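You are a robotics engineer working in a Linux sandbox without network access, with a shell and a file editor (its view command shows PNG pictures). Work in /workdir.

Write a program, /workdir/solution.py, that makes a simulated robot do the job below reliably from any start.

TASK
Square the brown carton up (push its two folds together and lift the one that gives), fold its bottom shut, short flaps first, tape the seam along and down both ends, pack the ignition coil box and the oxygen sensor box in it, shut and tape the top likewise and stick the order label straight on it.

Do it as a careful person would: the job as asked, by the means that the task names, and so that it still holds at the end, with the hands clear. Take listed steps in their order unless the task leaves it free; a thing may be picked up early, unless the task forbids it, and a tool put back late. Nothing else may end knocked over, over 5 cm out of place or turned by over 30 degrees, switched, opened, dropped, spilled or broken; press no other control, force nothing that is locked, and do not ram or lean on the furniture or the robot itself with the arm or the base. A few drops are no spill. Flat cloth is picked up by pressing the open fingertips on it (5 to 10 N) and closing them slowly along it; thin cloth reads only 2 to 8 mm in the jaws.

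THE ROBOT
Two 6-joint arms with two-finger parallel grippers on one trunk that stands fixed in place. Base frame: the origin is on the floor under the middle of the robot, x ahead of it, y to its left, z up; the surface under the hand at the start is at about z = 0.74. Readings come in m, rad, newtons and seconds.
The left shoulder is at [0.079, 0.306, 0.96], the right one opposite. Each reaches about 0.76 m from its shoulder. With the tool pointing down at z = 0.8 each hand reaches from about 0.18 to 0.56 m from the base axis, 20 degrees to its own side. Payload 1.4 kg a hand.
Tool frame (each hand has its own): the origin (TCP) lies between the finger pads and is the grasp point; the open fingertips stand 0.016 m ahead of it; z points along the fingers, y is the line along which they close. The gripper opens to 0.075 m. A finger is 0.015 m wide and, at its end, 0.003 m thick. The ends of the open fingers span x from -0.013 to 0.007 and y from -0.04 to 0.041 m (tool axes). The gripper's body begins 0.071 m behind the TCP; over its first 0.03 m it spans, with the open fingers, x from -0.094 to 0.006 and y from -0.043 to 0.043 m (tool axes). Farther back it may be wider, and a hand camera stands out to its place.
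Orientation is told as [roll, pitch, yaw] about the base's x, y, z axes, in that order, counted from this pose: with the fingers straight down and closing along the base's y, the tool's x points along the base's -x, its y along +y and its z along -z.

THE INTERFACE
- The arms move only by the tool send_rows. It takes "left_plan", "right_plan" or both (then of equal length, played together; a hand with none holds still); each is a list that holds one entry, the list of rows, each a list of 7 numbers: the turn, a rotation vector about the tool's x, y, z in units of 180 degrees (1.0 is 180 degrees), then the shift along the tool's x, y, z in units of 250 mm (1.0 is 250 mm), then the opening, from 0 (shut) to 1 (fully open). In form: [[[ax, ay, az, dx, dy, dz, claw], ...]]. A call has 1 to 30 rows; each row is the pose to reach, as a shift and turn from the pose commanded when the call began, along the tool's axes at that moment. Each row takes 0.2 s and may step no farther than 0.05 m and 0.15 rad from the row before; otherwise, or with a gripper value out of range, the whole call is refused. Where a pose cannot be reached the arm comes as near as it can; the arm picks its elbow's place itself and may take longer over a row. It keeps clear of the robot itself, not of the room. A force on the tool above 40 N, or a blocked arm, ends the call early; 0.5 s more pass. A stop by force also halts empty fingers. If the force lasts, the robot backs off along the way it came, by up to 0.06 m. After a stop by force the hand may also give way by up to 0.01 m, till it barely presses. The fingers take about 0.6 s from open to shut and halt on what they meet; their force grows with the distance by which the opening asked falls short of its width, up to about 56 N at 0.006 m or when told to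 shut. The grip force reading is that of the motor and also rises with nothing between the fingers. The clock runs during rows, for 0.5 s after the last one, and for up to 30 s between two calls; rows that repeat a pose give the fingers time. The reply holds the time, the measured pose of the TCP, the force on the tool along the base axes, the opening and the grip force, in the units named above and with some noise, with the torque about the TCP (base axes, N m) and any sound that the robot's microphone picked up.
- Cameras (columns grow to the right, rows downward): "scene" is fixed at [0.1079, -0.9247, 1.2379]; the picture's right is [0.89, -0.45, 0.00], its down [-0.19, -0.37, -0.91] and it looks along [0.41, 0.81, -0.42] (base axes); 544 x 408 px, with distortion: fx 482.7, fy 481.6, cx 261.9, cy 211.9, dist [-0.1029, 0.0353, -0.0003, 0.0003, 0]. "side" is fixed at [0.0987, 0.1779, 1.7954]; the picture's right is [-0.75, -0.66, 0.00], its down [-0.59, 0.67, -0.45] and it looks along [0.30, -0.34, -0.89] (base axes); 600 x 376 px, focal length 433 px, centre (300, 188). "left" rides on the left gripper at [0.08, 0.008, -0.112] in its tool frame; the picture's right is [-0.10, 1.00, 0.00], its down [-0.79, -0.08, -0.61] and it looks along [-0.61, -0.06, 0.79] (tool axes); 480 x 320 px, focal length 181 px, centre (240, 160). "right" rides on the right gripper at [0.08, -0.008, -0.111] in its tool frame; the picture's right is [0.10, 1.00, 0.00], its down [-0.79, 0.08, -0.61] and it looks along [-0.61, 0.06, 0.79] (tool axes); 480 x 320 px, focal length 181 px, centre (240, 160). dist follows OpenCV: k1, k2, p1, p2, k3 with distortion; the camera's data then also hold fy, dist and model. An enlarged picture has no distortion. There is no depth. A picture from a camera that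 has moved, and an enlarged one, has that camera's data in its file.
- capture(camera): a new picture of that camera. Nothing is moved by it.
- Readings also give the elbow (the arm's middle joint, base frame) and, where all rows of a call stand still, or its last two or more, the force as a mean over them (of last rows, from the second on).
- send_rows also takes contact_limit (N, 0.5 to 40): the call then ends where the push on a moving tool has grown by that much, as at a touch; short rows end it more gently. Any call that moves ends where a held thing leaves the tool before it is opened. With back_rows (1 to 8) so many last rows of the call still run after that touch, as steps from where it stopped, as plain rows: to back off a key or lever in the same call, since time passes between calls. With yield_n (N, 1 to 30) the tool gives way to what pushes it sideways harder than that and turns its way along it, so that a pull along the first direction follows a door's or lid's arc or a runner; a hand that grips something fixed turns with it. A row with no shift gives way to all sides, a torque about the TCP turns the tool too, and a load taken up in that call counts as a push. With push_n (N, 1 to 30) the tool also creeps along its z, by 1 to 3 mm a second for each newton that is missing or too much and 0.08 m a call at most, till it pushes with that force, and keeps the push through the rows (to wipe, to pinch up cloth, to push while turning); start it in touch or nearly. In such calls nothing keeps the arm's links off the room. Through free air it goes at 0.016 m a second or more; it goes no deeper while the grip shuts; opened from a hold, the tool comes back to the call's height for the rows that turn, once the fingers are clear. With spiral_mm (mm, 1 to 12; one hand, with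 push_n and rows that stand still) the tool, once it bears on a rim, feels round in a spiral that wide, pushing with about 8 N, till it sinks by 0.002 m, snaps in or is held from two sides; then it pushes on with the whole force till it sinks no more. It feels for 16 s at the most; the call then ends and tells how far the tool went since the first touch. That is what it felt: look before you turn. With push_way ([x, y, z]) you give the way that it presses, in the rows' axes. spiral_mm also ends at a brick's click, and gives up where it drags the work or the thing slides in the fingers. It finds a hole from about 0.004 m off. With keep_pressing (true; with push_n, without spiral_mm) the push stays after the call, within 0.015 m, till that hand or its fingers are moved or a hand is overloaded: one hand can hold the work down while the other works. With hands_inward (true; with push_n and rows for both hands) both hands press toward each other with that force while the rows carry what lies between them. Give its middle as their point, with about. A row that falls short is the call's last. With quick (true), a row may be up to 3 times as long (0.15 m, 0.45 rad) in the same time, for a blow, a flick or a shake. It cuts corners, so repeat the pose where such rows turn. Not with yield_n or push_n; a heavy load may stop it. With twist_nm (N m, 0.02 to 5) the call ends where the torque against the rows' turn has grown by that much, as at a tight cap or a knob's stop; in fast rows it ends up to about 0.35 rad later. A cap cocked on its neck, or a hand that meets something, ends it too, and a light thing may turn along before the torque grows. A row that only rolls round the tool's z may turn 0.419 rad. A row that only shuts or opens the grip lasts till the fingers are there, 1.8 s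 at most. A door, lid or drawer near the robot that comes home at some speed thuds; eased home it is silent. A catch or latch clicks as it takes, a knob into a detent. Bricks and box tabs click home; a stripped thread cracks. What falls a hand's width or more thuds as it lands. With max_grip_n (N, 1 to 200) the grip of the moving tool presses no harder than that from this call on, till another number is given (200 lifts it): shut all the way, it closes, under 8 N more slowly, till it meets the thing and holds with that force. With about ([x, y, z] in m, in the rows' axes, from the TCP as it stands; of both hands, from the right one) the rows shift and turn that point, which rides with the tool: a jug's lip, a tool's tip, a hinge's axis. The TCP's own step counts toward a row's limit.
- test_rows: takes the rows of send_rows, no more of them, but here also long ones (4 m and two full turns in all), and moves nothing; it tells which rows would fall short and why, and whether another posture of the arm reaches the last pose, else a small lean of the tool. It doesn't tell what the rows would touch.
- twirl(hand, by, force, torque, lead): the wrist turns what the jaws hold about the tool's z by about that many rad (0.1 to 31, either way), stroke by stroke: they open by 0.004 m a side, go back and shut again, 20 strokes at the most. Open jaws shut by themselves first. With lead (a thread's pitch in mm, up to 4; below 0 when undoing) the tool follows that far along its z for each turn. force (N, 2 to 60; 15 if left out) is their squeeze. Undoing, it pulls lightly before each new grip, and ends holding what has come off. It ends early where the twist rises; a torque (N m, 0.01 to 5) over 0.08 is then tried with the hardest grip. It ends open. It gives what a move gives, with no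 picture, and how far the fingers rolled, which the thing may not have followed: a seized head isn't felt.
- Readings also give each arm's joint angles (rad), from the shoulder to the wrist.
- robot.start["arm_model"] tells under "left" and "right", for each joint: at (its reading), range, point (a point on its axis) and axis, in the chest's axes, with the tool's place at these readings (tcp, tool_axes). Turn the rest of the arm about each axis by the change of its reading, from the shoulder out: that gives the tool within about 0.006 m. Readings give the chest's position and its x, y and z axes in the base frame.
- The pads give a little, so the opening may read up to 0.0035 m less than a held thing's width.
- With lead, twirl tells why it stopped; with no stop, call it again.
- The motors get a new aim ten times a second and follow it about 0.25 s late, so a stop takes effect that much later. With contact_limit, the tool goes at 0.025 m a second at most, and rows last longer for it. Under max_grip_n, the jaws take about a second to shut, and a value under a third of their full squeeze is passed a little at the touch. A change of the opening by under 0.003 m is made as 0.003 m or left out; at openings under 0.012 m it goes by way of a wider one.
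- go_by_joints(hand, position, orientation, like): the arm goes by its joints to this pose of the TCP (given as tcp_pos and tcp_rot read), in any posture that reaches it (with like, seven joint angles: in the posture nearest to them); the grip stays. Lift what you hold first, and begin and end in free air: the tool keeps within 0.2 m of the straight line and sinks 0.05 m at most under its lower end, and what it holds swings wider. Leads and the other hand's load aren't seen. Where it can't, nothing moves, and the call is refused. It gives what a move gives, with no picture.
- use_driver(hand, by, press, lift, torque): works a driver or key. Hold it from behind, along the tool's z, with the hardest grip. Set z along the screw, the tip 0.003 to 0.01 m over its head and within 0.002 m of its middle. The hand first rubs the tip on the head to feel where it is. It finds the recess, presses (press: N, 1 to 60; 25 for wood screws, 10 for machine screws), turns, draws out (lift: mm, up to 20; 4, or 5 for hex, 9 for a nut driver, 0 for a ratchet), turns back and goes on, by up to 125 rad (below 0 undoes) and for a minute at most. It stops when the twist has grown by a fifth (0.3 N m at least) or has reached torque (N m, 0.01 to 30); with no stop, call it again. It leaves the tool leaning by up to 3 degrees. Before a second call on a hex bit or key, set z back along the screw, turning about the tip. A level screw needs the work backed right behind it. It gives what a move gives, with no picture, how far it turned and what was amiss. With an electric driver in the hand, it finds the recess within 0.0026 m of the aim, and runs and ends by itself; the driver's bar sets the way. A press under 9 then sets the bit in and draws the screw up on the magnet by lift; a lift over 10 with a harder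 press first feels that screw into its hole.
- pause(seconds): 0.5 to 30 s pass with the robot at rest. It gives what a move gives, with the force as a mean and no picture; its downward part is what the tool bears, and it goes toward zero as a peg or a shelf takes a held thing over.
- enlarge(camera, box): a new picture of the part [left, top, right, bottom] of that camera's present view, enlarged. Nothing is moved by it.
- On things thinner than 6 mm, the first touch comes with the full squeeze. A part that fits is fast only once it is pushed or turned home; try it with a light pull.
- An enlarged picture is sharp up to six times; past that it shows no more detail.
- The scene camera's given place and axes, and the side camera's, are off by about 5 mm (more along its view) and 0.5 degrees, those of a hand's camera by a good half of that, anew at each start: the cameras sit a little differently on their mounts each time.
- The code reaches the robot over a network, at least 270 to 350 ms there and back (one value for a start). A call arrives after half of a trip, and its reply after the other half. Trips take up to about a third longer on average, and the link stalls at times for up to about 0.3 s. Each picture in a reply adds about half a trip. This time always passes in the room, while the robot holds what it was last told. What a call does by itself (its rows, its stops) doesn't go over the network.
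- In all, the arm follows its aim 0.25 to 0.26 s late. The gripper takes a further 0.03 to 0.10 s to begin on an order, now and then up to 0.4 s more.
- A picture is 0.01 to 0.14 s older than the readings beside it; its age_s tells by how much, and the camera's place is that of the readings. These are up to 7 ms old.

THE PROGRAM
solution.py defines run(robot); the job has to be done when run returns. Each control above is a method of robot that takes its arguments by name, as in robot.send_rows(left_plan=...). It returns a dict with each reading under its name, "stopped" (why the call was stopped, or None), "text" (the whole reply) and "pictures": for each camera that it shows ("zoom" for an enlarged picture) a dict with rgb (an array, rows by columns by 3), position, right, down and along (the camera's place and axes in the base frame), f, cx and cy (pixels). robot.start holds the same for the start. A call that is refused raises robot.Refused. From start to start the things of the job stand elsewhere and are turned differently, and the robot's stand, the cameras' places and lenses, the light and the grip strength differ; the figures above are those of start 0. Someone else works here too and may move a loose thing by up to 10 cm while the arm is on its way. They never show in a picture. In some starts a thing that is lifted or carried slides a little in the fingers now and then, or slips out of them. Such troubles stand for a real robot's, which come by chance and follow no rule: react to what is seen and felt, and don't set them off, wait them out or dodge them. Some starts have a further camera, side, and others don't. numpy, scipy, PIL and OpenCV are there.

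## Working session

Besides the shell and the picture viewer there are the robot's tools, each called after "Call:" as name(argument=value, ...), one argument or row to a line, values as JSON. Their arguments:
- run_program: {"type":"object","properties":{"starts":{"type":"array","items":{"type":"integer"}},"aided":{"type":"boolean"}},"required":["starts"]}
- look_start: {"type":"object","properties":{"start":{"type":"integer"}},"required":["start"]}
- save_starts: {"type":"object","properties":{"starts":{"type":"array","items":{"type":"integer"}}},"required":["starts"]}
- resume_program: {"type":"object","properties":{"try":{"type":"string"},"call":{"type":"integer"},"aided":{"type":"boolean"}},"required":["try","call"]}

Start 0 reads:
time_s: 0.0
left_tcp_pos: [0.3031, 0.387, 0.9528]
left_tcp_rot: [0.009, 0.01, 0.0]
left_ft_force: [0.5, 0.0, -0.2]
left_moment: [-0.01, 0.02, 0.03]
left_gripper_width: 0.0749
left_finger_force: 0.0
left_joint angles: [-0.288, 0.119, 0.0, 1.81, 1.222, 1.581, -0.288]
left_elbow: [0.1091, 0.3151, 1.222]
right_tcp_pos: [0.2723, -0.2844, 1.0206]
right_tcp_rot: [0.009, 0.0, -0.002]
right_ft_force: [-1.1, 0.6, 0.5]
right_moment: [0.03, 0.01, -0.03]
right_gripper_width: 0.0749
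right_finger_force: 0.1
right_joint angles: [0.056, -0.049, 0.0, 1.712, 1.478, 1.562, 0.056]
right_elbow: [0.0669, -0.2999, 1.2241]
chest position: [0.0, -0.0, 0.96]
chest axes: [[1.0, 0.0, 0.0], [0.0, 1.0, 0.0], [0.0, 0.0, 1.0]]
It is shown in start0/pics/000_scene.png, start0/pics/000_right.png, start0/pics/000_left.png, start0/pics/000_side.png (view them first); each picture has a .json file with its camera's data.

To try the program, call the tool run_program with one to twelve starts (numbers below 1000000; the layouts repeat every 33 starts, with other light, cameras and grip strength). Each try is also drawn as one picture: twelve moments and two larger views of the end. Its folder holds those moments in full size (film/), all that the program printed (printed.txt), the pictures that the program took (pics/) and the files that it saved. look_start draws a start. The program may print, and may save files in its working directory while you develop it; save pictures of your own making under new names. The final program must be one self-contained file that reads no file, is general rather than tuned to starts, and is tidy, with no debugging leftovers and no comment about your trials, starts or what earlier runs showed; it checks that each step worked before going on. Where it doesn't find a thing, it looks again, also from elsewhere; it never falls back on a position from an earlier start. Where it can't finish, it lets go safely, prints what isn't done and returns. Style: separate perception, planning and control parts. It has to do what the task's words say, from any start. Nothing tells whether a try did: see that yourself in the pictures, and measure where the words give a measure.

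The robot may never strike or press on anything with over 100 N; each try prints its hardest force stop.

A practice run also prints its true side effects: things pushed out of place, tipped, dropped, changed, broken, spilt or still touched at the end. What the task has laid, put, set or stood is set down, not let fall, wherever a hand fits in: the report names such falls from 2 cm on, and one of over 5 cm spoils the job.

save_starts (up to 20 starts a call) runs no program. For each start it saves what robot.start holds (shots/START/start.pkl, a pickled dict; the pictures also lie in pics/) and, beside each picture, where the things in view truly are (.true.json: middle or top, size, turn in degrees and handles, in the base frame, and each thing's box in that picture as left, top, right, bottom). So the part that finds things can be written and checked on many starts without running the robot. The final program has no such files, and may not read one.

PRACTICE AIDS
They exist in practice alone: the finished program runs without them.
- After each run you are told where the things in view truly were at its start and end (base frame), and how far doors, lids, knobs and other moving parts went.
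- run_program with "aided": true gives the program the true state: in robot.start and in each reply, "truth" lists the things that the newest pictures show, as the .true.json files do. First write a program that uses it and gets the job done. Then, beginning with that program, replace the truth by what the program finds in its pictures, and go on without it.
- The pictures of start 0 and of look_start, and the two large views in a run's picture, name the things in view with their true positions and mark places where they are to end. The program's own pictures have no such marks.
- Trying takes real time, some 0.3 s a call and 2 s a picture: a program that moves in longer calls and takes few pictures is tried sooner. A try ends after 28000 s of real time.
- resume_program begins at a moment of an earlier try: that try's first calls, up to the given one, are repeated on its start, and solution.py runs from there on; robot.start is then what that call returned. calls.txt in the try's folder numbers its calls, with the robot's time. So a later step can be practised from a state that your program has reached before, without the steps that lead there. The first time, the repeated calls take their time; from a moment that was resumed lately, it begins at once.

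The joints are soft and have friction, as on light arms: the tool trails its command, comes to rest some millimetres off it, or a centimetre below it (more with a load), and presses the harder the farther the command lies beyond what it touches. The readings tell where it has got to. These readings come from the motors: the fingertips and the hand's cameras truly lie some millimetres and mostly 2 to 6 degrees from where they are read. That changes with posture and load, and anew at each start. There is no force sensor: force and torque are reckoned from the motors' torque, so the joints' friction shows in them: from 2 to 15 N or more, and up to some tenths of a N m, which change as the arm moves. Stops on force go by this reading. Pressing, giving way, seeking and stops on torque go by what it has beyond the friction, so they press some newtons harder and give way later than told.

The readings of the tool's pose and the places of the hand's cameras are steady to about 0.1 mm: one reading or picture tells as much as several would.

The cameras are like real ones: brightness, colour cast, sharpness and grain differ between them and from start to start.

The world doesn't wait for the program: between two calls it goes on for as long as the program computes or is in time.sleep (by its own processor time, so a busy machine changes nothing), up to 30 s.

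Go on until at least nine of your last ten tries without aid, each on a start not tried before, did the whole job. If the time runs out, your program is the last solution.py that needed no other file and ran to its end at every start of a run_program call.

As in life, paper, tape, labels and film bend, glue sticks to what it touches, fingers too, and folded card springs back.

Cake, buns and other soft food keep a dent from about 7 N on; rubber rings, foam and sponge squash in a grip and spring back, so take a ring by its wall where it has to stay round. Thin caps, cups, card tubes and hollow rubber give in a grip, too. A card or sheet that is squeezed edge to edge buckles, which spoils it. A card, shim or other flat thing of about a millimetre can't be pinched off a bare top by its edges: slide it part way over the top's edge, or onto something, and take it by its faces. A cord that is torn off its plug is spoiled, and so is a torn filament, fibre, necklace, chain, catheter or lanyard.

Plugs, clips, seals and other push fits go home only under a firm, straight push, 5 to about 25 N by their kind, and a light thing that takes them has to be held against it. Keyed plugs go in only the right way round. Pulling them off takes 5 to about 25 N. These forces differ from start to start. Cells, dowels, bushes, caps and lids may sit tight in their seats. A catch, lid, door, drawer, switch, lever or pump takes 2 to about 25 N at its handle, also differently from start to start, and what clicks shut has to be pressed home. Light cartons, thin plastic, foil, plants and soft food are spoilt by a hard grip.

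```bash
cd /workdir; ls -laR . | head -100; nproc; free -g; python3 -V; pip list 2>/dev/null
```

```text
.:
total 16
drwxr-xr-x  4 agent agent 4096 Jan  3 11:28 .
drwxr-xr-x 22 root  root  4096 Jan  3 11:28 ..
drwxr-xr-x  2 agent agent 4096 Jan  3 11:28 pics
drwxr-xr-x  3 agent agent 4096 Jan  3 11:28 start0

./pics:
total 8
drwxr-xr-x 2 agent agent 4096 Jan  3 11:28 .
drwxr-xr-x 4 agent agent 4096 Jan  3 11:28 ..

./start0:
total 12
drwxr-xr-x 3 agent agent 4096 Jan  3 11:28 .
drwxr-xr-x 4 agent agent 4096 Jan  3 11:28 ..
drwxr-xr-x 2 agent agent 4096 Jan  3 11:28 pics

./start0/pics:
total 1240
drwxr-xr-x 2 agent agent   4096 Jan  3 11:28 .
drwxr-xr-x 3 agent agent   4096 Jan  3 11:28 ..
-rw-r--r-- 1 agent agent    199 Jan  1  1970 000_left.json
-rw-r--r-- 1 agent agent 197363 Jan  1  1970 000_left.png
-rw-r--r-- 1 agent agent    199 Jan  1  1970 000_right.json
-rw-r--r-- 1 agent agent 269510 Jan  1  1970 000_right.png
-rw-r--r-- 1 agent agent    278 Jan  1  1970 000_scene.json
-rw-r--r-- 1 agent agent 401380 Jan  1  1970 000_scene.png
-rw-r--r-- 1 agent agent    198 Jan  1  1970 000_side.json
-rw-r--r-- 1 agent agent 368731 Jan  1  1970 000_side.png
2
               total        used        free      shared  buff/cache   available
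Mem:               3           0           3           0           0           3
Swap:              0           0           0
Python 3.13.15
```

View /workdir/start0/pics/000_scene.png

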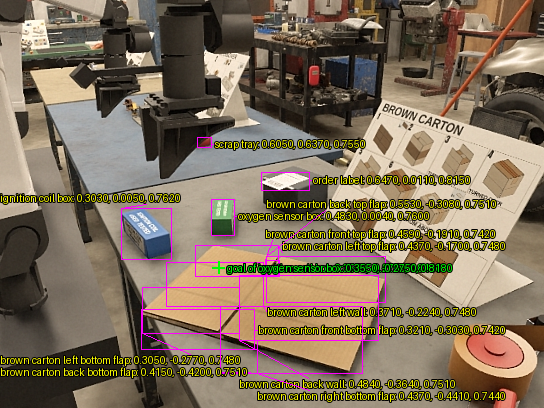

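View /workdir/start0/pics/000_side.png

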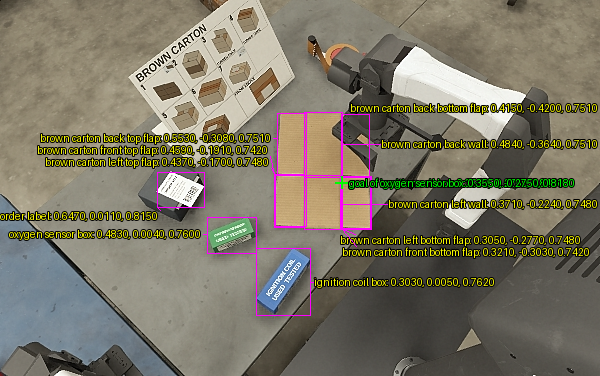

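View /workdir/start0/pics/000_left.png

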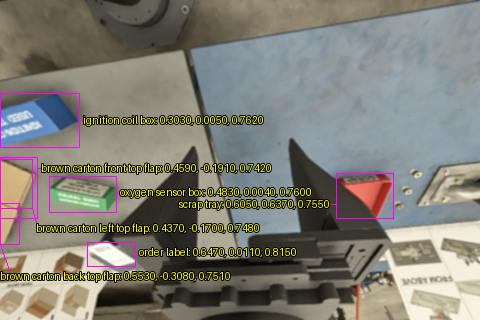

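View /workdir/start0/pics/000_right.png

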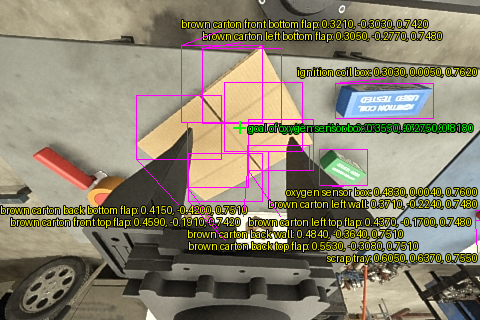

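Call:
save_starts(
  starts=[0,1,2,3,4,5,6,7,8,9,10,11,12,13,14,15,16,17,18,19],
)

```text
shots/0: start.pkl, pics/000_scene.true.json, pics/000_right.true.json, pics/000_left.true.json, pics/000_side.true.json
shots/1: start.pkl, pics/000_scene.true.json, pics/000_right.true.json, pics/000_left.true.json, pics/000_side.true.json
shots/2: start.pkl, pics/000_scene.true.json, pics/000_right.true.json, pics/000_left.true.json, pics/000_side.true.json
shots/3: start.pkl, pics/000_scene.true.json, pics/000_right.true.json, pics/000_left.true.json, pics/000_side.true.json
shots/4: start.pkl, pics/000_scene.true.json, pics/000_right.true.json, pics/000_left.true.json, pics/000_side.true.json
shots/5: start.pkl, pics/000_scene.true.json, pics/000_right.true.json, pics/000_left.true.json, pics/000_side.true.json
shots/6: start.pkl, pics/000_scene.true.json, pics/000_right.true.json, pics/000_left.true.json, pics/000_side.true.json
shots/7: start.pkl, pics/000_scene.true.json, pics/000_right.true.json, pics/000_left.true.json, pics/000_side.true.json
shots/8: start.pkl, pics/000_scene.true.json, pics/000_right.true.json, pics/000_left.true.json, pics/000_side.true.json
shots/9: start.pkl, pics/000_scene.true.json, pics/000_right.true.json, pics/000_left.true.json, pics/000_side.true.json
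shots/10: start.pkl, pics/000_scene.true.json, pics/000_right.true.json, pics/000_left.true.json, pics/000_side.true.json
shots/11: start.pkl, pics/000_scene.true.json, pics/000_right.true.json, pics/000_left.true.json, pics/000_side.true.json
shots/12: start.pkl, pics/000_scene.true.json, pics/000_right.true.json, pics/000_left.true.json, pics/000_side.true.json
shots/13: start.pkl, pics/000_scene.true.json, pics/000_right.true.json, pics/000_left.true.json, pics/000_side.true.json
shots/14: start.pkl, pics/000_scene.true.json, pics/000_right.true.json, pics/000_left.true.json, pics/000_side.true.json
shots/15: start.pkl, pics/000_scene.true.json, pics/000_right.true.json, pics/000_left.true.json, pics/000_side.true.json
shots/16: start.pkl, pics/000_scene.true.json, pics/000_right.true.json, pics/000_left.true.json, pics/000_side.true.json
shots/17: start.pkl, pics/000_scene.true.json, pics/000_right.true.json, pics/000_left.true.json, pics/000_side.true.json
shots/18: start.pkl, pics/000_scene.true.json, pics/000_right.true.json, pics/000_left.true.json, pics/000_side.true.json
shots/19: start.pkl, pics/000_scene.true.json, pics/000_right.true.json, pics/000_left.true.json, pics/000_side.true.json
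```

```bash
cd /workdir; cat start0/pics/*.json; python3 -c "
import numpy, scipy, cv2, PIL; print(numpy.__version__, scipy.__version__, cv2.__version__, PIL.__version__)"; python3 -c "import matplotlib" ; python3 -c "import mujoco"; ls shots shots/0 shots/0/pics
```

```text
{"position": [0.2234, 0.3933, 1.0651], "right": [0.0976, 0.9952, 0.0089], "down": [0.7936, -0.0833, 0.6028], "along": [0.6006, -0.0518, -0.7978], "f": 181.3, "cx": 240.0, "cy": 160.0, "age_s": 0.019}{"position": [0.1916, -0.2921, 1.1329], "right": [-0.0957, 0.9953, 0.0103], "down": [0.7867, 0.0693, 0.6134], "along": [0.6098, 0.0668, -0.7897], "f": 181.3, "cx": 240.0, "cy": 160.0, "age_s": 0.045}{"position": [0.1079, -0.9247, 1.2379], "right": [0.8932, -0.4496, 0.0], "down": [-0.1883, -0.3741, -0.9081], "along": [0.4082, 0.8111, -0.4189], "f": 482.7, "cx": 261.9, "cy": 211.9, "fy": 481.6, "dist": [-0.1029, 0.0353, -0.0003, 0.0003, 0], "model": "radial", "age_s": 0.047}{"position": [0.0987, 0.1779, 1.7954], "right": [-0.7517, -0.6595, 0.0], "down": [-0.589, 0.6713, -0.4499], "along": [0.2967, -0.3382, -0.8931], "f": 433.0, "cx": 300.0, "cy": 188.0, "age_s": 0.021}2.3.5 1.16.1 4.12.0 12.3.0
shots:
0
1
10
11
12
13
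14
15
16
17
18
19
2
3
4
5
6
7
8
9

shots/0:
pics
start.pkl

shots/0/pics:
000_left.json
000_left.png
000_left.true.json
000_right.json
000_right.png
000_right.true.json
000_scene.json
000_scene.png
000_scene.true.json
000_side.json
000_side.png
000_side.true.jsonTraceback (most recent call last):
  File "<string>", line 1, in <module>
    import matplotlib
ModuleNotFoundError: No module named 'matplotlib'
```

```bash
cd /workdir; python3 -c "import mujoco; print(mujoco.__version__)"; cat shots/0/pics/000_scene.true.json; echo; python3 -c "
import pickle
s=pickle.load(open('shots/0/start.pkl','rb'))
for k,v in s.items():
    if k=='pictures':
        for c,p in v.items(): print(c,{a:(b.shape if hasattr(b,'shape') and b.size>10 else b) for a,b in p.items()})
    else: print(k,':',v)
"
```

```text
3.10.0
{"time_s": 0.0, "things": [{"name": "ignition coil box", "centre": [0.303, 0.005, 0.762], "size": [0.15, 0.052, 0.045], "yaw": -84.0, "tilt": 0, "foot_top_z": [0.74, 0.785], "box": [121, 208, 171, 259]}, {"name": "brown carton inside", "top": [0.355, -0.275, 0.818], "size": [0.198, 0.138], "yaw": -51.0}, {"name": "oxygen sensor box", "centre": [0.483, 0.004, 0.76], "size": [0.11, 0.045, 0.04], "yaw": -116.0, "tilt": 0, "foot_top_z": [0.74, 0.78], "box": [211, 199, 234, 235]}, {"name": "order label", "centre": [0.647, 0.011, 0.815], "size": [0.064, 0.1, 0.0], "yaw": -74.0, "tilt": 0, "foot_top_z": [0.814, 0.816], "box": [261, 172, 309, 190]}, {"name": "brown carton left bottom flap", "centre": [0.305, -0.277, 0.748], "handles": [[0.297, -0.315, 0.749]], "moves": "turns", "axis": [0.63, -0.78, 0.03], "pivot": [0.335, -0.253, 0.748], "now": 0.0, "shut_open": [90.0, 0.0], "box": [142, 287, 239, 333]}, {"name": "brown carton front bottom flap", "centre": [0.321, -0.303, 0.742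], "handles": [[0.276, -0.296, 0.742]], "moves": "turns", "axis": [-0.63, 0.78, 0.0], "pivot": [0.35, -0.279, 0.742], "now": 0.0, "shut_open": [90.0, 0.0], "box": [141, 309, 254, 349]}, {"name": "brown carton left wall", "centre": [0.371, -0.224, 0.748], "moves": "turns", "axis": [-0.78, -0.63, 0.0], "pivot": [0.418, -0.282, 0.749], "now": 2.0, "shut_open": [90.0, 0.0], "box": [166, 262, 263, 306]}, {"name": "brown carton back bottom flap", "centre": [0.415, -0.42, 0.751], "handles": [[0.414, -0.465, 0.751]], "moves": "turns", "axis": [0.63, -0.78, 0.0], "pivot": [0.445, -0.396, 0.751], "now": 0.0, "shut_open": [90.0, 0.0], "box": [220, 306, 362, 373]}, {"name": "brown carton left top flap", "centre": [0.437, -0.17, 0.748], "handles": [[0.46, -0.152, 0.748]], "moves": "turns", "axis": [-0.63, 0.78, -0.03], "pivot": [0.407, -0.194, 0.748], "now": 0.0, "shut_open": [90.0, 0.0], "box": [195, 245, 278, 276]}, {"name": "brown carton front top flap", "centre": [0.459, -0.191, 0.742], "handles": [[0.482, -0.173, 0.742]], "moves": "turns", "axis": [0.63, -0.78, 0.0], "pivot": [0.429, -0.215, 0.742], "now": 0.0, "shut_open": [90.0, 0.0], "box": [265, 260, 279, 276]}, {"name": "brown carton back wall", "centre": [0.484, -0.364, 0.751], "moves": "turns", "axis": [-0.78, -0.63, 0.0], "pivot": [0.55, -0.445, 0.749], "now": 178.0, "shut_open": [90.0, 0.0], "box": [239, 275, 378, 340]}, {"name": "brown carton right bottom flap", "centre": [0.437, -0.441, 0.744], "handles": [[0.399, -0.441, 0.744]], "moves": "turns", "axis": [-0.63, 0.78, -0.03], "pivot": [0.467, -0.416, 0.744], "now": -0.0, "shut_open": [90.0, 0.0], "box": [257, 340, 362, 373]}, {"name": "brown carton back top flap", "centre": [0.553, -0.308, 0.751], "handles": [[0.576, -0.289, 0.751]], "moves": "turns", "axis": [-0.63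, 0.78, 0.0], "pivot": [0.524, -0.332, 0.751], "now": 0.0, "shut_open": [90.0, 0.0], "box": [266, 256, 385, 302]}, {"name": "scrap tray", "centre": [0.605, 0.637, 0.755], "size": [0.13, 0.15, 0.03], "yaw": -89.0, "tilt": 0, "foot_top_z": [0.74, 0.77], "box": [197, 137, 211, 147]}]}
stopped : None
text : time_s: 0.0
left_tcp_pos: [0.3031, 0.387, 0.9528]
left_tcp_rot: [0.009, 0.01, 0.0]
left_ft_force: [0.5, 0.0, -0.2]
left_moment: [-0.01, 0.02, 0.03]
left_gripper_width: 0.0749
left_finger_force: 0.0
left_joint angles: [-0.288, 0.119, 0.0, 1.81, 1.222, 1.581, -0.288]
left_elbow: [0.1091, 0.3151, 1.222]
right_tcp_pos: [0.2723, -0.2844, 1.0206]
right_tcp_rot: [0.009, 0.0, -0.002]
right_ft_force: [-1.1, 0.6, 0.5]
right_moment: [0.03, 0.01, -0.03]
right_gripper_width: 0.0749
right_finger_force: 0.1
right_joint angles: [0.056, -0.049, 0.0, 1.712, 1.478, 1.562, 0.056]
right_elbow: [0.0669, -0.2999, 1.2241]
chest position: [0.0, -0.0, 0.96]
chest axes: [[1.0, 0.0, 0.0], [0.0, 1.0, 0.0], [0.0, 0.0, 1.0]]
time_s : 0.0
left_tcp_pos : [0.3031, 0.387, 0.9528]
left_tcp_rot : [0.009, 0.01, 0.0]
left_ft_force : [0.5, 0.0, -0.2]
left_moment : [-0.01, 0.02, 0.03]
left_gripper_width : 0.0749
left_finger_force : 0.0
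left_joint angles : [-0.288, 0.119, 0.0, 1.81, 1.222, 1.581, -0.288]
left_elbow : [0.1091, 0.3151, 1.222]
right_tcp_pos : [0.2723, -0.2844, 1.0206]
right_tcp_rot : [0.009, 0.0, -0.002]
right_ft_force : [-1.1, 0.6, 0.5]
right_moment : [0.03, 0.01, -0.03]
right_gripper_width : 0.0749
right_finger_force : 0.1
right_joint angles : [0.056, -0.049, 0.0, 1.712, 1.478, 1.562, 0.056]
right_elbow : [0.0669, -0.2999, 1.2241]
chest position : [0.0, -0.0, 0.96]
chest axes : [[1.0, 0.0, 0.0], [0.0, 1.0, 0.0], [0.0, 0.0, 1.0]]
scene {'position': array([ 0.1079, -0.9247,  1.2379]), 'right': array([ 0.8932, -0.4496,  0.    ]), 'down': array([-0.1883, -0.3741, -0.9081]), 'along': array([ 0.4082,  0.8111, -0.4189]), 'f': 482.7, 'cx': 261.9, 'cy': 211.9, 'fy': 481.6, 'dist': array([-0.1029,  0.0353, -0.0003,  0.0003,  0.    ]), 'model': 'radial', 'age_s': 0.047, 'rgb': (408, 544, 3)}
right {'position': array([ 0.1916, -0.2921,  1.1329]), 'right': array([-0.0957,  0.9953,  0.0103]), 'down': array([0.7867, 0.0693, 0.6134]), 'along': array([ 0.6098,  0.0668, -0.7897]), 'f': 181.3, 'cx': 240.0, 'cy': 160.0, 'age_s': 0.045, 'rgb': (320, 480, 3)}
left {'position': array([0.2234, 0.3933, 1.0651]), 'right': array([0.0976, 0.9952, 0.0089]), 'down': array([ 0.7936, -0.0833,  0.6028]), 'along': array([ 0.6006, -0.0518, -0.7978]), 'f': 181.3, 'cx': 240.0, 'cy': 160.0, 'age_s': 0.019, 'rgb': (320, 480, 3)}
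side {'position': array([0.0987, 0.1779, 1.7954]), 'right': array([-0.7517, -0.6595,  0.    ]), 'down': array([-0.589 ,  0.6713, -0.4499]), 'along': array([ 0.2967, -0.3382, -0.8931]), 'f': 433.0, 'cx': 300.0, 'cy': 188.0, 'age_s': 0.021, 'rgb': (376, 600, 3)}
arm_model : {'left': {'at': [-0.28815, 0.11903, 0.0, 1.80921, 1.22156, 1.58179, -0.28763], 'range': [[-2.58309, 3.01942], [-1.53589, 2.05949], [0.0, 0.0], [0.03491, 3.05433], [-1.53589, 1.53589], [0.03491, 3.10669], [-2.05949, 2.05949]], 'point': [[0.06, 0.3, -0.0409], [0.0792, 0.3057, 0.0], [0.0792, 0.3057, 0.0], [0.1092, 0.3146, 0.2621], [0.3494, 0.3858, 0.2326], [0.3867, 0.3968, 0.1583], [0.3485, 0.3859, 0.1233]], 'axis': [[0.0, 0.0, -1.0], [-0.2842, 0.9588, 0.0], [0.0, 0.0, 0.0], [-0.2842, 0.9588, 0.0], [-0.2842, 0.9588, 0.0], [0.9587, 0.2842, -0.0081], [0.0109, -0.0082, 0.9999]], 'slides': [False, False, False, False, False, False, False], 'tcp': [0.303, 0.387, -0.0072], 'tool_axes': [[-0.9999, -0.0005, 0.0109], [-0.0004, 1.0, 0.0082], [-0.0109, 0.0082, -0.9999]]}, 'right': {'at': [0.0555, -0.04835, 0.0, 1.7113, 1.4776, 1.56224, 0.05655], 'range': [[-2.58309, 3.01942], [-1.53589, 2.05949], [0.0, 0.0], [0.03491, 3.05433], [-1.53589, 1.53589], [0.03491, 3.10669], [-2.05949, 2.05949]], 'point': [[0.06, -0.3, -0.0409], [0.08, -0.2989, 0.0], [0.08, -0.2989, 0.0], [0.0672, -0.2996, 0.2637], [0.3163, -0.2858, 0.3009], [0.3558, -0.2836, 0.2269], [0.3164, -0.2855, 0.1916]], 'axis': [[0.0, 0.0, 1.0], [-0.0554, 0.9985, 0.0], [0.0, 0.0, 0.0], [-0.0554, 0.9985, 0.0], [-0.0554, 0.9985, 0.0], [-0.9985, -0.0554, -0.0011], [0.0006, 0.0087, -1.0]], 'slides': [False, False, False, False, False, False, False], 'tcp': [0.2725, -0.2843, 0.0606], 'tool_axes': [[-1.0, 0.0012, -0.0006], [0.0012, 1.0, 0.0087], [0.0006, 0.0087, -1.0]]}}
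```

Call:
save_starts(
  starts=[20,21,22,23,24,25,26,27,28,29,30,31,32],
)

```text
shots/20: start.pkl, pics/000_scene.true.json, pics/000_right.true.json, pics/000_left.true.json, pics/000_side.true.json
shots/21: start.pkl, pics/000_scene.true.json, pics/000_right.true.json, pics/000_left.true.json, pics/000_side.true.json
shots/22: start.pkl, pics/000_scene.true.json, pics/000_right.true.json, pics/000_left.true.json, pics/000_side.true.json
shots/23: start.pkl, pics/000_scene.true.json, pics/000_right.true.json, pics/000_left.true.json, pics/000_side.true.json
shots/24: start.pkl, pics/000_scene.true.json, pics/000_right.true.json, pics/000_left.true.json, pics/000_side.true.json
shots/25: start.pkl, pics/000_scene.true.json, pics/000_right.true.json, pics/000_left.true.json, pics/000_side.true.json
shots/26: start.pkl, pics/000_scene.true.json, pics/000_right.true.json, pics/000_left.true.json, pics/000_side.true.json
shots/27: start.pkl, pics/000_scene.true.json, pics/000_right.true.json, pics/000_left.true.json, pics/000_side.true.json
shots/28: start.pkl, pics/000_scene.true.json, pics/000_right.true.json, pics/000_left.true.json, pics/000_side.true.json
shots/29: start.pkl, pics/000_scene.true.json, pics/000_right.true.json, pics/000_left.true.json, pics/000_side.true.json
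shots/30: start.pkl, pics/000_scene.true.json, pics/000_right.true.json, pics/000_left.true.json, pics/000_side.true.json
shots/31: start.pkl, pics/000_scene.true.json, pics/000_right.true.json, pics/000_left.true.json, pics/000_side.true.json
shots/32: start.pkl, pics/000_scene.true.json, pics/000_right.true.json, pics/000_left.true.json, pics/000_side.true.json
```

```bash
cd /workdir; mkdir -p tools view; cat > tools/lay.py <<'E'
import json,glob,pickle,numpy as np
for s in range(33):
    T={}
    for f in glob.glob(f'shots/{s}/pics/*.true.json'):
        for t in json.load(open(f))['things']: T[t['name']]=t
    st=pickle.load(open(f'shots/{s}/start.pkl','rb'))
    def g(n):
        t=T.get(n)
        if not t: return '-'
        c=t.get('centre',t.get('top'))
        return f"({c[0]:.2f},{c[1]:.2f},{c[2]:.3f}) {t['yaw']:.0f}"
    others=[n for n in T if not n.startswith('brown') and n not in('ignition coil box','oxygen sensor box','order label','scrap tray')]
    print(s,'C',g('brown carton inside'),T['brown carton inside']['size'],'I',g('ignition coil box'),'O',g('oxygen sensor box'),'L',g('order label'),'S',g('scrap tray'),others,'side' in st['pictures'])
E
python3 tools/lay.py
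```

```text
0 C (0.35,-0.28,0.818) -51 [0.198, 0.138] I (0.30,0.01,0.762) -84 O (0.48,0.00,0.760) -116 L (0.65,0.01,0.815) -74 S (0.60,0.64,0.755) -89 [] True
1 C (0.47,-0.17,0.818) -119 [0.198, 0.138] I (0.45,0.08,0.762) -153 O (0.69,-0.01,0.760) -177 L (0.68,0.14,0.815) -83 S - [] True
2 C (0.49,-0.21,0.818) -128 [0.198, 0.138] I (0.46,0.00,0.762) -40 O (0.50,0.16,0.760) 51 L (0.69,0.06,0.815) -113 S - [] True
3 C (0.47,0.01,0.818) -96 [0.198, 0.138] I (0.39,0.32,0.762) 121 O (0.35,0.15,0.760) 93 L (0.51,0.23,0.815) -89 S - ['label feeder'] True
4 C (0.36,0.04,0.818) -101 [0.198, 0.138] I (0.36,0.20,0.762) -164 O (0.57,0.15,0.760) 10 L (0.61,0.27,0.815) -64 S - ['label feeder'] True
5 C (0.37,-0.19,0.818) -85 [0.198, 0.138] I (0.30,0.12,0.762) -90 O (0.51,0.05,0.760) -115 L (0.62,0.16,0.815) -76 S - [] True
6 C (0.41,0.00,0.818) -81 [0.198, 0.138] I (0.45,0.22,0.762) 29 O (0.65,0.10,0.760) -155 L (0.62,0.23,0.815) -94 S - ['label feeder'] True
7 C (0.44,-0.22,0.818) -148 [0.198, 0.138] I (0.33,0.00,0.762) 90 O (0.45,-0.02,0.760) -178 L (0.53,0.13,0.815) -93 S - ['label feeder'] True
8 C (0.41,-0.26,0.818) -105 [0.198, 0.138] I (0.39,0.08,0.762) 89 O (0.48,-0.07,0.760) 127 L (0.62,0.02,0.815) -131 S - [] True
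9 C (0.42,-0.27,0.818) -115 [0.198, 0.138] I (0.35,0.02,0.762) 74 O (0.47,0.01,0.760) 106 L (0.61,0.01,0.815) -60 S - ['red tape gun'] True
10 C (0.32,-0.16,0.818) -91 [0.198, 0.138] I (0.34,0.23,0.762) -71 O (0.37,0.06,0.760) 12 L (0.48,0.22,0.815) -80 S - ['label feeder'] True
11 C (0.31,-0.06,0.818) -67 [0.198, 0.138] I (0.28,0.22,0.762) -95 O (0.37,0.21,0.760) -94 L (0.49,0.26,0.815) -81 S - ['label feeder'] True
12 C (0.35,-0.12,0.818) -59 [0.198, 0.138] I (0.31,0.17,0.762) -70 O (0.48,0.10,0.760) 153 L (0.44,0.27,0.815) -61 S - ['label feeder'] True
13 C (0.36,-0.13,0.818) -106 [0.198, 0.138] I (0.54,0.07,0.762) -91 O (0.32,0.15,0.760) 83 L (0.42,0.24,0.815) -83 S - ['label feeder', 'red tape gun', 'leaflet'] True
14 C (0.46,-0.08,0.818) -90 [0.198, 0.138] I (0.43,0.17,0.762) 11 O (0.60,0.10,0.760) -152 L (0.61,0.23,0.815) -90 S - ['label feeder'] True
15 C (0.45,-0.12,0.818) -96 [0.198, 0.138] I (0.29,0.04,0.762) -91 O (0.42,0.16,0.760) -53 L (0.62,0.15,0.815) -68 S - [] True
16 C (0.39,-0.10,0.818) -83 [0.198, 0.138] I (0.46,0.22,0.762) 170 O (0.40,0.09,0.760) -17 L (0.67,0.14,0.815) -66 S - [] True
17 C (0.45,-0.19,0.818) -70 [0.198, 0.138] I (0.50,0.12,0.762) -113 O (0.67,-0.00,0.760) -137 L (0.66,0.19,0.815) -111 S - [] True
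18 C (0.28,-0.09,0.818) -62 [0.198, 0.138] I (0.49,0.07,0.762) -155 O (0.33,0.15,0.760) 57 L (0.47,0.27,0.815) -71 S - [] True
19 C (0.42,-0.27,0.818) -61 [0.198, 0.138] I (0.41,0.01,0.762) 77 O (0.47,0.22,0.760) 108 L (0.63,0.11,0.815) -65 S - [] True
20 C (0.50,-0.07,0.818) -117 [0.198, 0.138] I (0.37,0.20,0.762) -102 O (0.57,0.10,0.760) -164 L (0.48,0.30,0.815) -81 S - ['label feeder'] True
21 C (0.33,-0.22,0.818) -84 [0.198, 0.138] I (0.28,0.03,0.762) -103 O (0.44,0.03,0.760) 38 L (0.58,0.11,0.815) -135 S - ['red tape gun', 'leaflet'] True
22 C (0.36,-0.02,0.818) -69 [0.198, 0.138] I (0.28,0.24,0.762) -96 O (0.49,0.22,0.760) -107 L (0.60,0.17,0.815) -124 S - [] True
23 C (0.52,-0.16,0.818) -124 [0.198, 0.138] I (0.49,0.03,0.762) -32 O (0.45,0.25,0.760) 20 L (0.64,0.14,0.815) -76 S - [] True
24 C (0.45,-0.19,0.818) -12 [0.198, 0.138] I (0.38,0.10,0.762) -92 O (0.52,0.09,0.760) -91 L (0.59,0.09,0.815) -92 S - ['label feeder'] True
25 C (0.39,-0.23,0.818) -113 [0.198, 0.138] I (0.43,0.20,0.762) 117 O (0.42,-0.03,0.760) -132 L (0.55,0.07,0.815) -126 S - [] True
26 C (0.43,-0.14,0.818) -99 [0.198, 0.138] I (0.43,0.09,0.762) 173 O (0.44,0.21,0.760) 152 L (0.66,0.15,0.815) -85 S - [] True
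27 C (0.36,-0.15,0.818) -106 [0.198, 0.138] I (0.32,0.12,0.762) -111 O (0.52,0.07,0.760) -163 L (0.45,0.22,0.815) -96 S - ['label feeder'] True
28 C (0.44,-0.11,0.818) -64 [0.198, 0.138] I (0.39,0.19,0.762) -91 O (0.52,0.22,0.760) -10 L (0.63,0.30,0.815) -103 S - [] True
29 C (0.46,-0.28,0.818) -89 [0.198, 0.138] I (0.36,-0.03,0.762) 23 O (0.60,-0.01,0.760) -169 L (0.46,0.14,0.815) -99 S - ['label feeder'] True
30 C (0.30,-0.06,0.818) -76 [0.198, 0.138] I (0.23,0.16,0.762) -77 O (0.38,0.15,0.760) -54 L (0.52,0.17,0.815) -106 S - [] True
31 C (0.43,-0.25,0.818) -105 [0.198, 0.138] I (0.40,0.09,0.762) -75 O (0.39,-0.08,0.760) -4 L (0.52,0.16,0.815) -62 S - [] True
32 C (0.47,-0.07,0.818) -114 [0.198, 0.138] I (0.43,0.26,0.762) -26 O (0.44,0.10,0.760) 0 L (0.59,0.27,0.815) -114 S - ['label feeder'] True
```

```bash
cd /workdir; cat > tools/mont.py <<'E'
import sys,cv2,numpy as np
def mont(files,out,cols=3,w=544,labels=None):
    ims=[]
    for i,f in enumerate(files):
        im=cv2.imread(f) if isinstance(f,str) else f
        im=cv2.resize(im,(w,int(round(im.shape[0]*w/im.shape[1]))),interpolation=cv2.INTER_AREA if w<im.shape[1] else cv2.INTER_CUBIC)
        lab=labels[i] if labels else (f.split('/')[-1] if isinstance(f,str) else str(i))
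        cv2.putText(im,str(lab),(3,14),0,0.45,(0,0,0),3);cv2.putText(im,str(lab),(3,14),0,0.45,(0,255,255),1)
        ims.append(im)
    h=max(i.shape[0] for i in ims)
    ims=[np.pad(i,((0,h-i.shape[0]),(0,0),(0,0))) for i in ims]
    while len(ims)%cols: ims.append(np.zeros_like(ims[0]))
    cv2.imwrite(out,np.vstack([np.hstack(ims[i:i+cols]) for i in range(0,len(ims),cols)]))
if __name__=='__main__':
    mont(sys.argv[4:],sys.argv[1],int(sys.argv[2]),int(sys.argv[3]))
E
python3 -c "
import sys; sys.path.insert(0,'tools')
from mont import mont
mont([f'shots/{s}/pics/000_scene.png' for s in range(12)],'view/a.png',4,480,list(range(12)))
"
```

```text
(no output)
```

View /workdir/view/a.png

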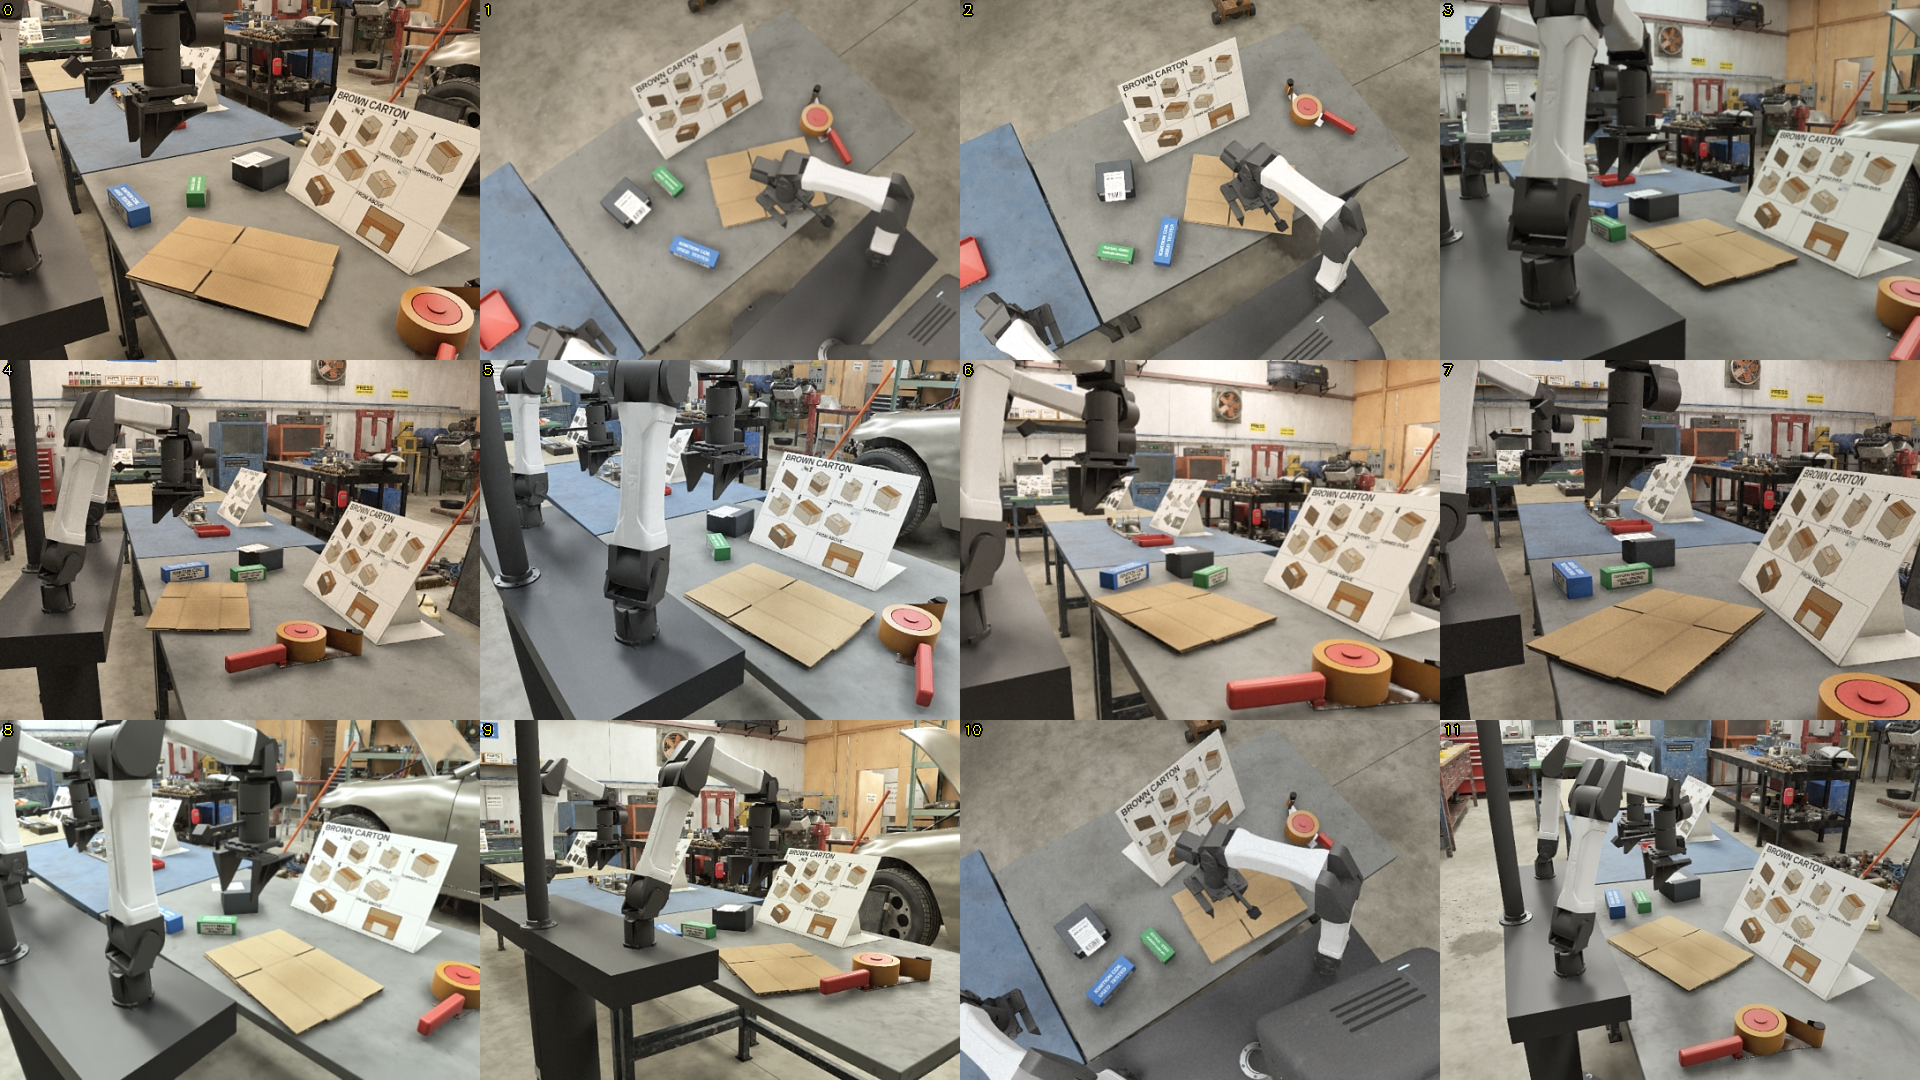

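```bash
cd /workdir; python3 - <<'E'
import json,glob
for s in (9,13,21):
    T={}
    for f in glob.glob(f'shots/{s}/pics/*.true.json'):
        for t in json.load(open(f))['things']: T[t['name']]=t
    for n in T:
        if not n.startswith('brown carton') or s==13: print(s,{k:v for k,v in T[n].items() if k!='box'})
E
python3 -c "
import sys; sys.path.insert(0,'tools')
from mont import mont
mont([f'shots/{s}/pics/000_side.png' for s in range(12)],'view/a.png',4,480,list(range(12)))
"
cat > solution.py <<'E'
def run(robot):
    r=robot.enlarge(camera='scene',box=[320,90,544,310]); print(r['text']); print(r['pictures']['zoom']['rgb'].shape)
    r=robot.enlarge(camera='side',box=[120,0,300,160])
    r=robot.enlarge(camera='side',box=[290,20,390,100])
    r=robot.enlarge(camera='scene',box=[240,150,340,220])
    r=robot.enlarge(camera='scene',box=[130,230,400,390])
    r=robot.enlarge(camera='right',box=[20,130,140,230])
E
```

```text
9 {'name': 'ignition coil box', 'centre': [0.348, 0.017, 0.762], 'size': [0.15, 0.052, 0.045], 'yaw': 74.0, 'tilt': 0, 'foot_top_z': [0.74, 0.785]}
9 {'name': 'oxygen sensor box', 'centre': [0.471, 0.015, 0.76], 'size': [0.11, 0.045, 0.04], 'yaw': 106.0, 'tilt': 0, 'foot_top_z': [0.74, 0.78]}
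9 {'name': 'order label', 'centre': [0.607, 0.011, 0.815], 'size': [0.064, 0.1, 0.0], 'yaw': -60.0, 'tilt': 0, 'foot_top_z': [0.814, 0.816]}
9 {'name': 'red tape gun', 'centre': [0.494, -0.578, 0.769], 'size': [0.307, 0.125, 0.058], 'yaw': -13.0, 'tilt': 0, 'foot_top_z': [0.74, 0.798], 'handles': [[0.399, -0.574, 0.769]]}
13 {'name': 'brown carton', 'centre': [0.407, -0.147, 0.742], 'size': [0.21, 0.101, 0.004], 'yaw': -106.0, 'tilt': 0, 'foot_top_z': [0.74, 0.743]}
13 {'name': 'ignition coil box', 'centre': [0.535, 0.071, 0.762], 'size': [0.15, 0.052, 0.045], 'yaw': -91.0, 'tilt': 0, 'foot_top_z': [0.74, 0.785]}
13 {'name': 'brown carton inside', 'top': [0.364, -0.134, 0.818], 'size': [0.198, 0.138], 'yaw': -106.0}
13 {'name': 'oxygen sensor box', 'centre': [0.316, 0.153, 0.76], 'size': [0.11, 0.045, 0.04], 'yaw': 83.0, 'tilt': 0, 'foot_top_z': [0.74, 0.78]}
13 {'name': 'order label', 'centre': [0.425, 0.237, 0.815], 'size': [0.064, 0.1, 0.0], 'yaw': -83.0, 'tilt': 0, 'foot_top_z': [0.814, 0.816]}
13 {'name': 'brown carton front bottom flap', 'centre': [0.322, -0.122, 0.742], 'handles': [[0.303, -0.081, 0.742]], 'moves': 'turns', 'axis': [0.28, 0.96, 0.0], 'pivot': [0.358, -0.133, 0.742], 'now': 0.0, 'shut_open': [90.0, 0.0]}
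13 {'name': 'brown carton left bottom flap', 'centre': [0.334, -0.094, 0.748], 'handles': [[0.299, -0.109, 0.749]], 'moves': 'turns', 'axis': [-0.28, -0.96, 0.03], 'pivot': [0.371, -0.105, 0.748], 'now': 0.0, 'shut_open': [90.0, 0.0]}
13 {'name': 'brown carton left wall', 'centre': [0.416, -0.118, 0.748], 'moves': 'turns', 'axis': [-0.96, 0.28, 0.0], 'pivot': [0.395, -0.19, 0.749], 'now': 2.0, 'shut_open': [90.0, 0.0]}
13 {'name': 'brown carton back wall', 'centre': [0.365, -0.291, 0.751], 'moves': 'turns', 'axis': [-0.96, 0.28, 0.0], 'pivot': [0.336, -0.392, 0.749], 'now': 178.0, 'shut_open': [90.0, 0.0]}
13 {'name': 'brown carton back bottom flap', 'centre': [0.28, -0.266, 0.751], 'handles': [[0.242, -0.29, 0.751]], 'moves': 'turns', 'axis': [-0.28, -0.96, 0.0], 'pivot': [0.317, -0.277, 0.751], 'now': 0.0, 'shut_open': [90.0, 0.0]}
13 {'name': 'brown carton front top flap', 'centre': [0.492, -0.172, 0.742], 'handles': [[0.521, -0.18, 0.742]], 'moves': 'turns', 'axis': [-0.28, -0.96, 0.0], 'pivot': [0.456, -0.161, 0.742], 'now': 0.0, 'shut_open': [90.0, 0.0]}
13 {'name': 'brown carton left top flap', 'centre': [0.497, -0.142, 0.748], 'handles': [[0.526, -0.15, 0.748]], 'moves': 'turns', 'axis': [0.28, 0.96, -0.03], 'pivot': [0.46, -0.131, 0.748], 'now': 0.0, 'shut_open': [90.0, 0.0]}
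13 {'name': 'brown carton back top flap', 'centre': [0.45, -0.316, 0.751], 'handles': [[0.479, -0.324, 0.751]], 'moves': 'turns', 'axis': [0.28, 0.96, 0.0], 'pivot': [0.414, -0.305, 0.751], 'now': 0.0, 'shut_open': [90.0, 0.0]}
13 {'name': 'label feeder', 'centre': [0.458, 0.241, 0.777], 'size': [0.12, 0.118, 0.075], 'yaw': -83.0, 'tilt': 0, 'foot_top_z': [0.74, 0.815]}
13 {'name': 'red tape gun', 'centre': [0.473, -0.476, 0.769], 'size': [0.307, 0.125, 0.058], 'yaw': -15.0, 'tilt': 0, 'foot_top_z': [0.74, 0.798], 'handles': [[0.378, -0.469, 0.769]]}
13 {'name': 'leaflet', 'centre': [0.723, -0.099, 0.873], 'size': [0.42, 0.193, 0.265], 'yaw': -89.0, 'tilt': 0, 'foot_top_z': [0.74, 1.005]}
21 {'name': 'ignition coil box', 'centre': [0.278, 0.033, 0.762], 'size': [0.15, 0.052, 0.045], 'yaw': -103.0, 'tilt': 0, 'foot_top_z': [0.74, 0.785]}
21 {'name': 'oxygen sensor box', 'centre': [0.442, 0.027, 0.76], 'size': [0.11, 0.045, 0.04], 'yaw': 38.0, 'tilt': 0, 'foot_top_z': [0.74, 0.78]}
21 {'name': 'order label', 'centre': [0.579, 0.111, 0.815], 'size': [0.064, 0.1, 0.0], 'yaw': -135.0, 'tilt': 0, 'foot_top_z': [0.814, 0.816]}
21 {'name': 'red tape gun', 'centre': [0.401, -0.558, 0.769], 'size': [0.307, 0.125, 0.058], 'yaw': -11.0, 'tilt': 0, 'foot_top_z': [0.74, 0.798], 'handles': [[0.306, -0.558, 0.769]]}
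21 {'name': 'leaflet', 'centre': [0.702, -0.367, 0.873], 'size': [0.42, 0.193, 0.265], 'yaw': -94.0, 'tilt': 0, 'foot_top_z': [0.74, 1.005]}
```

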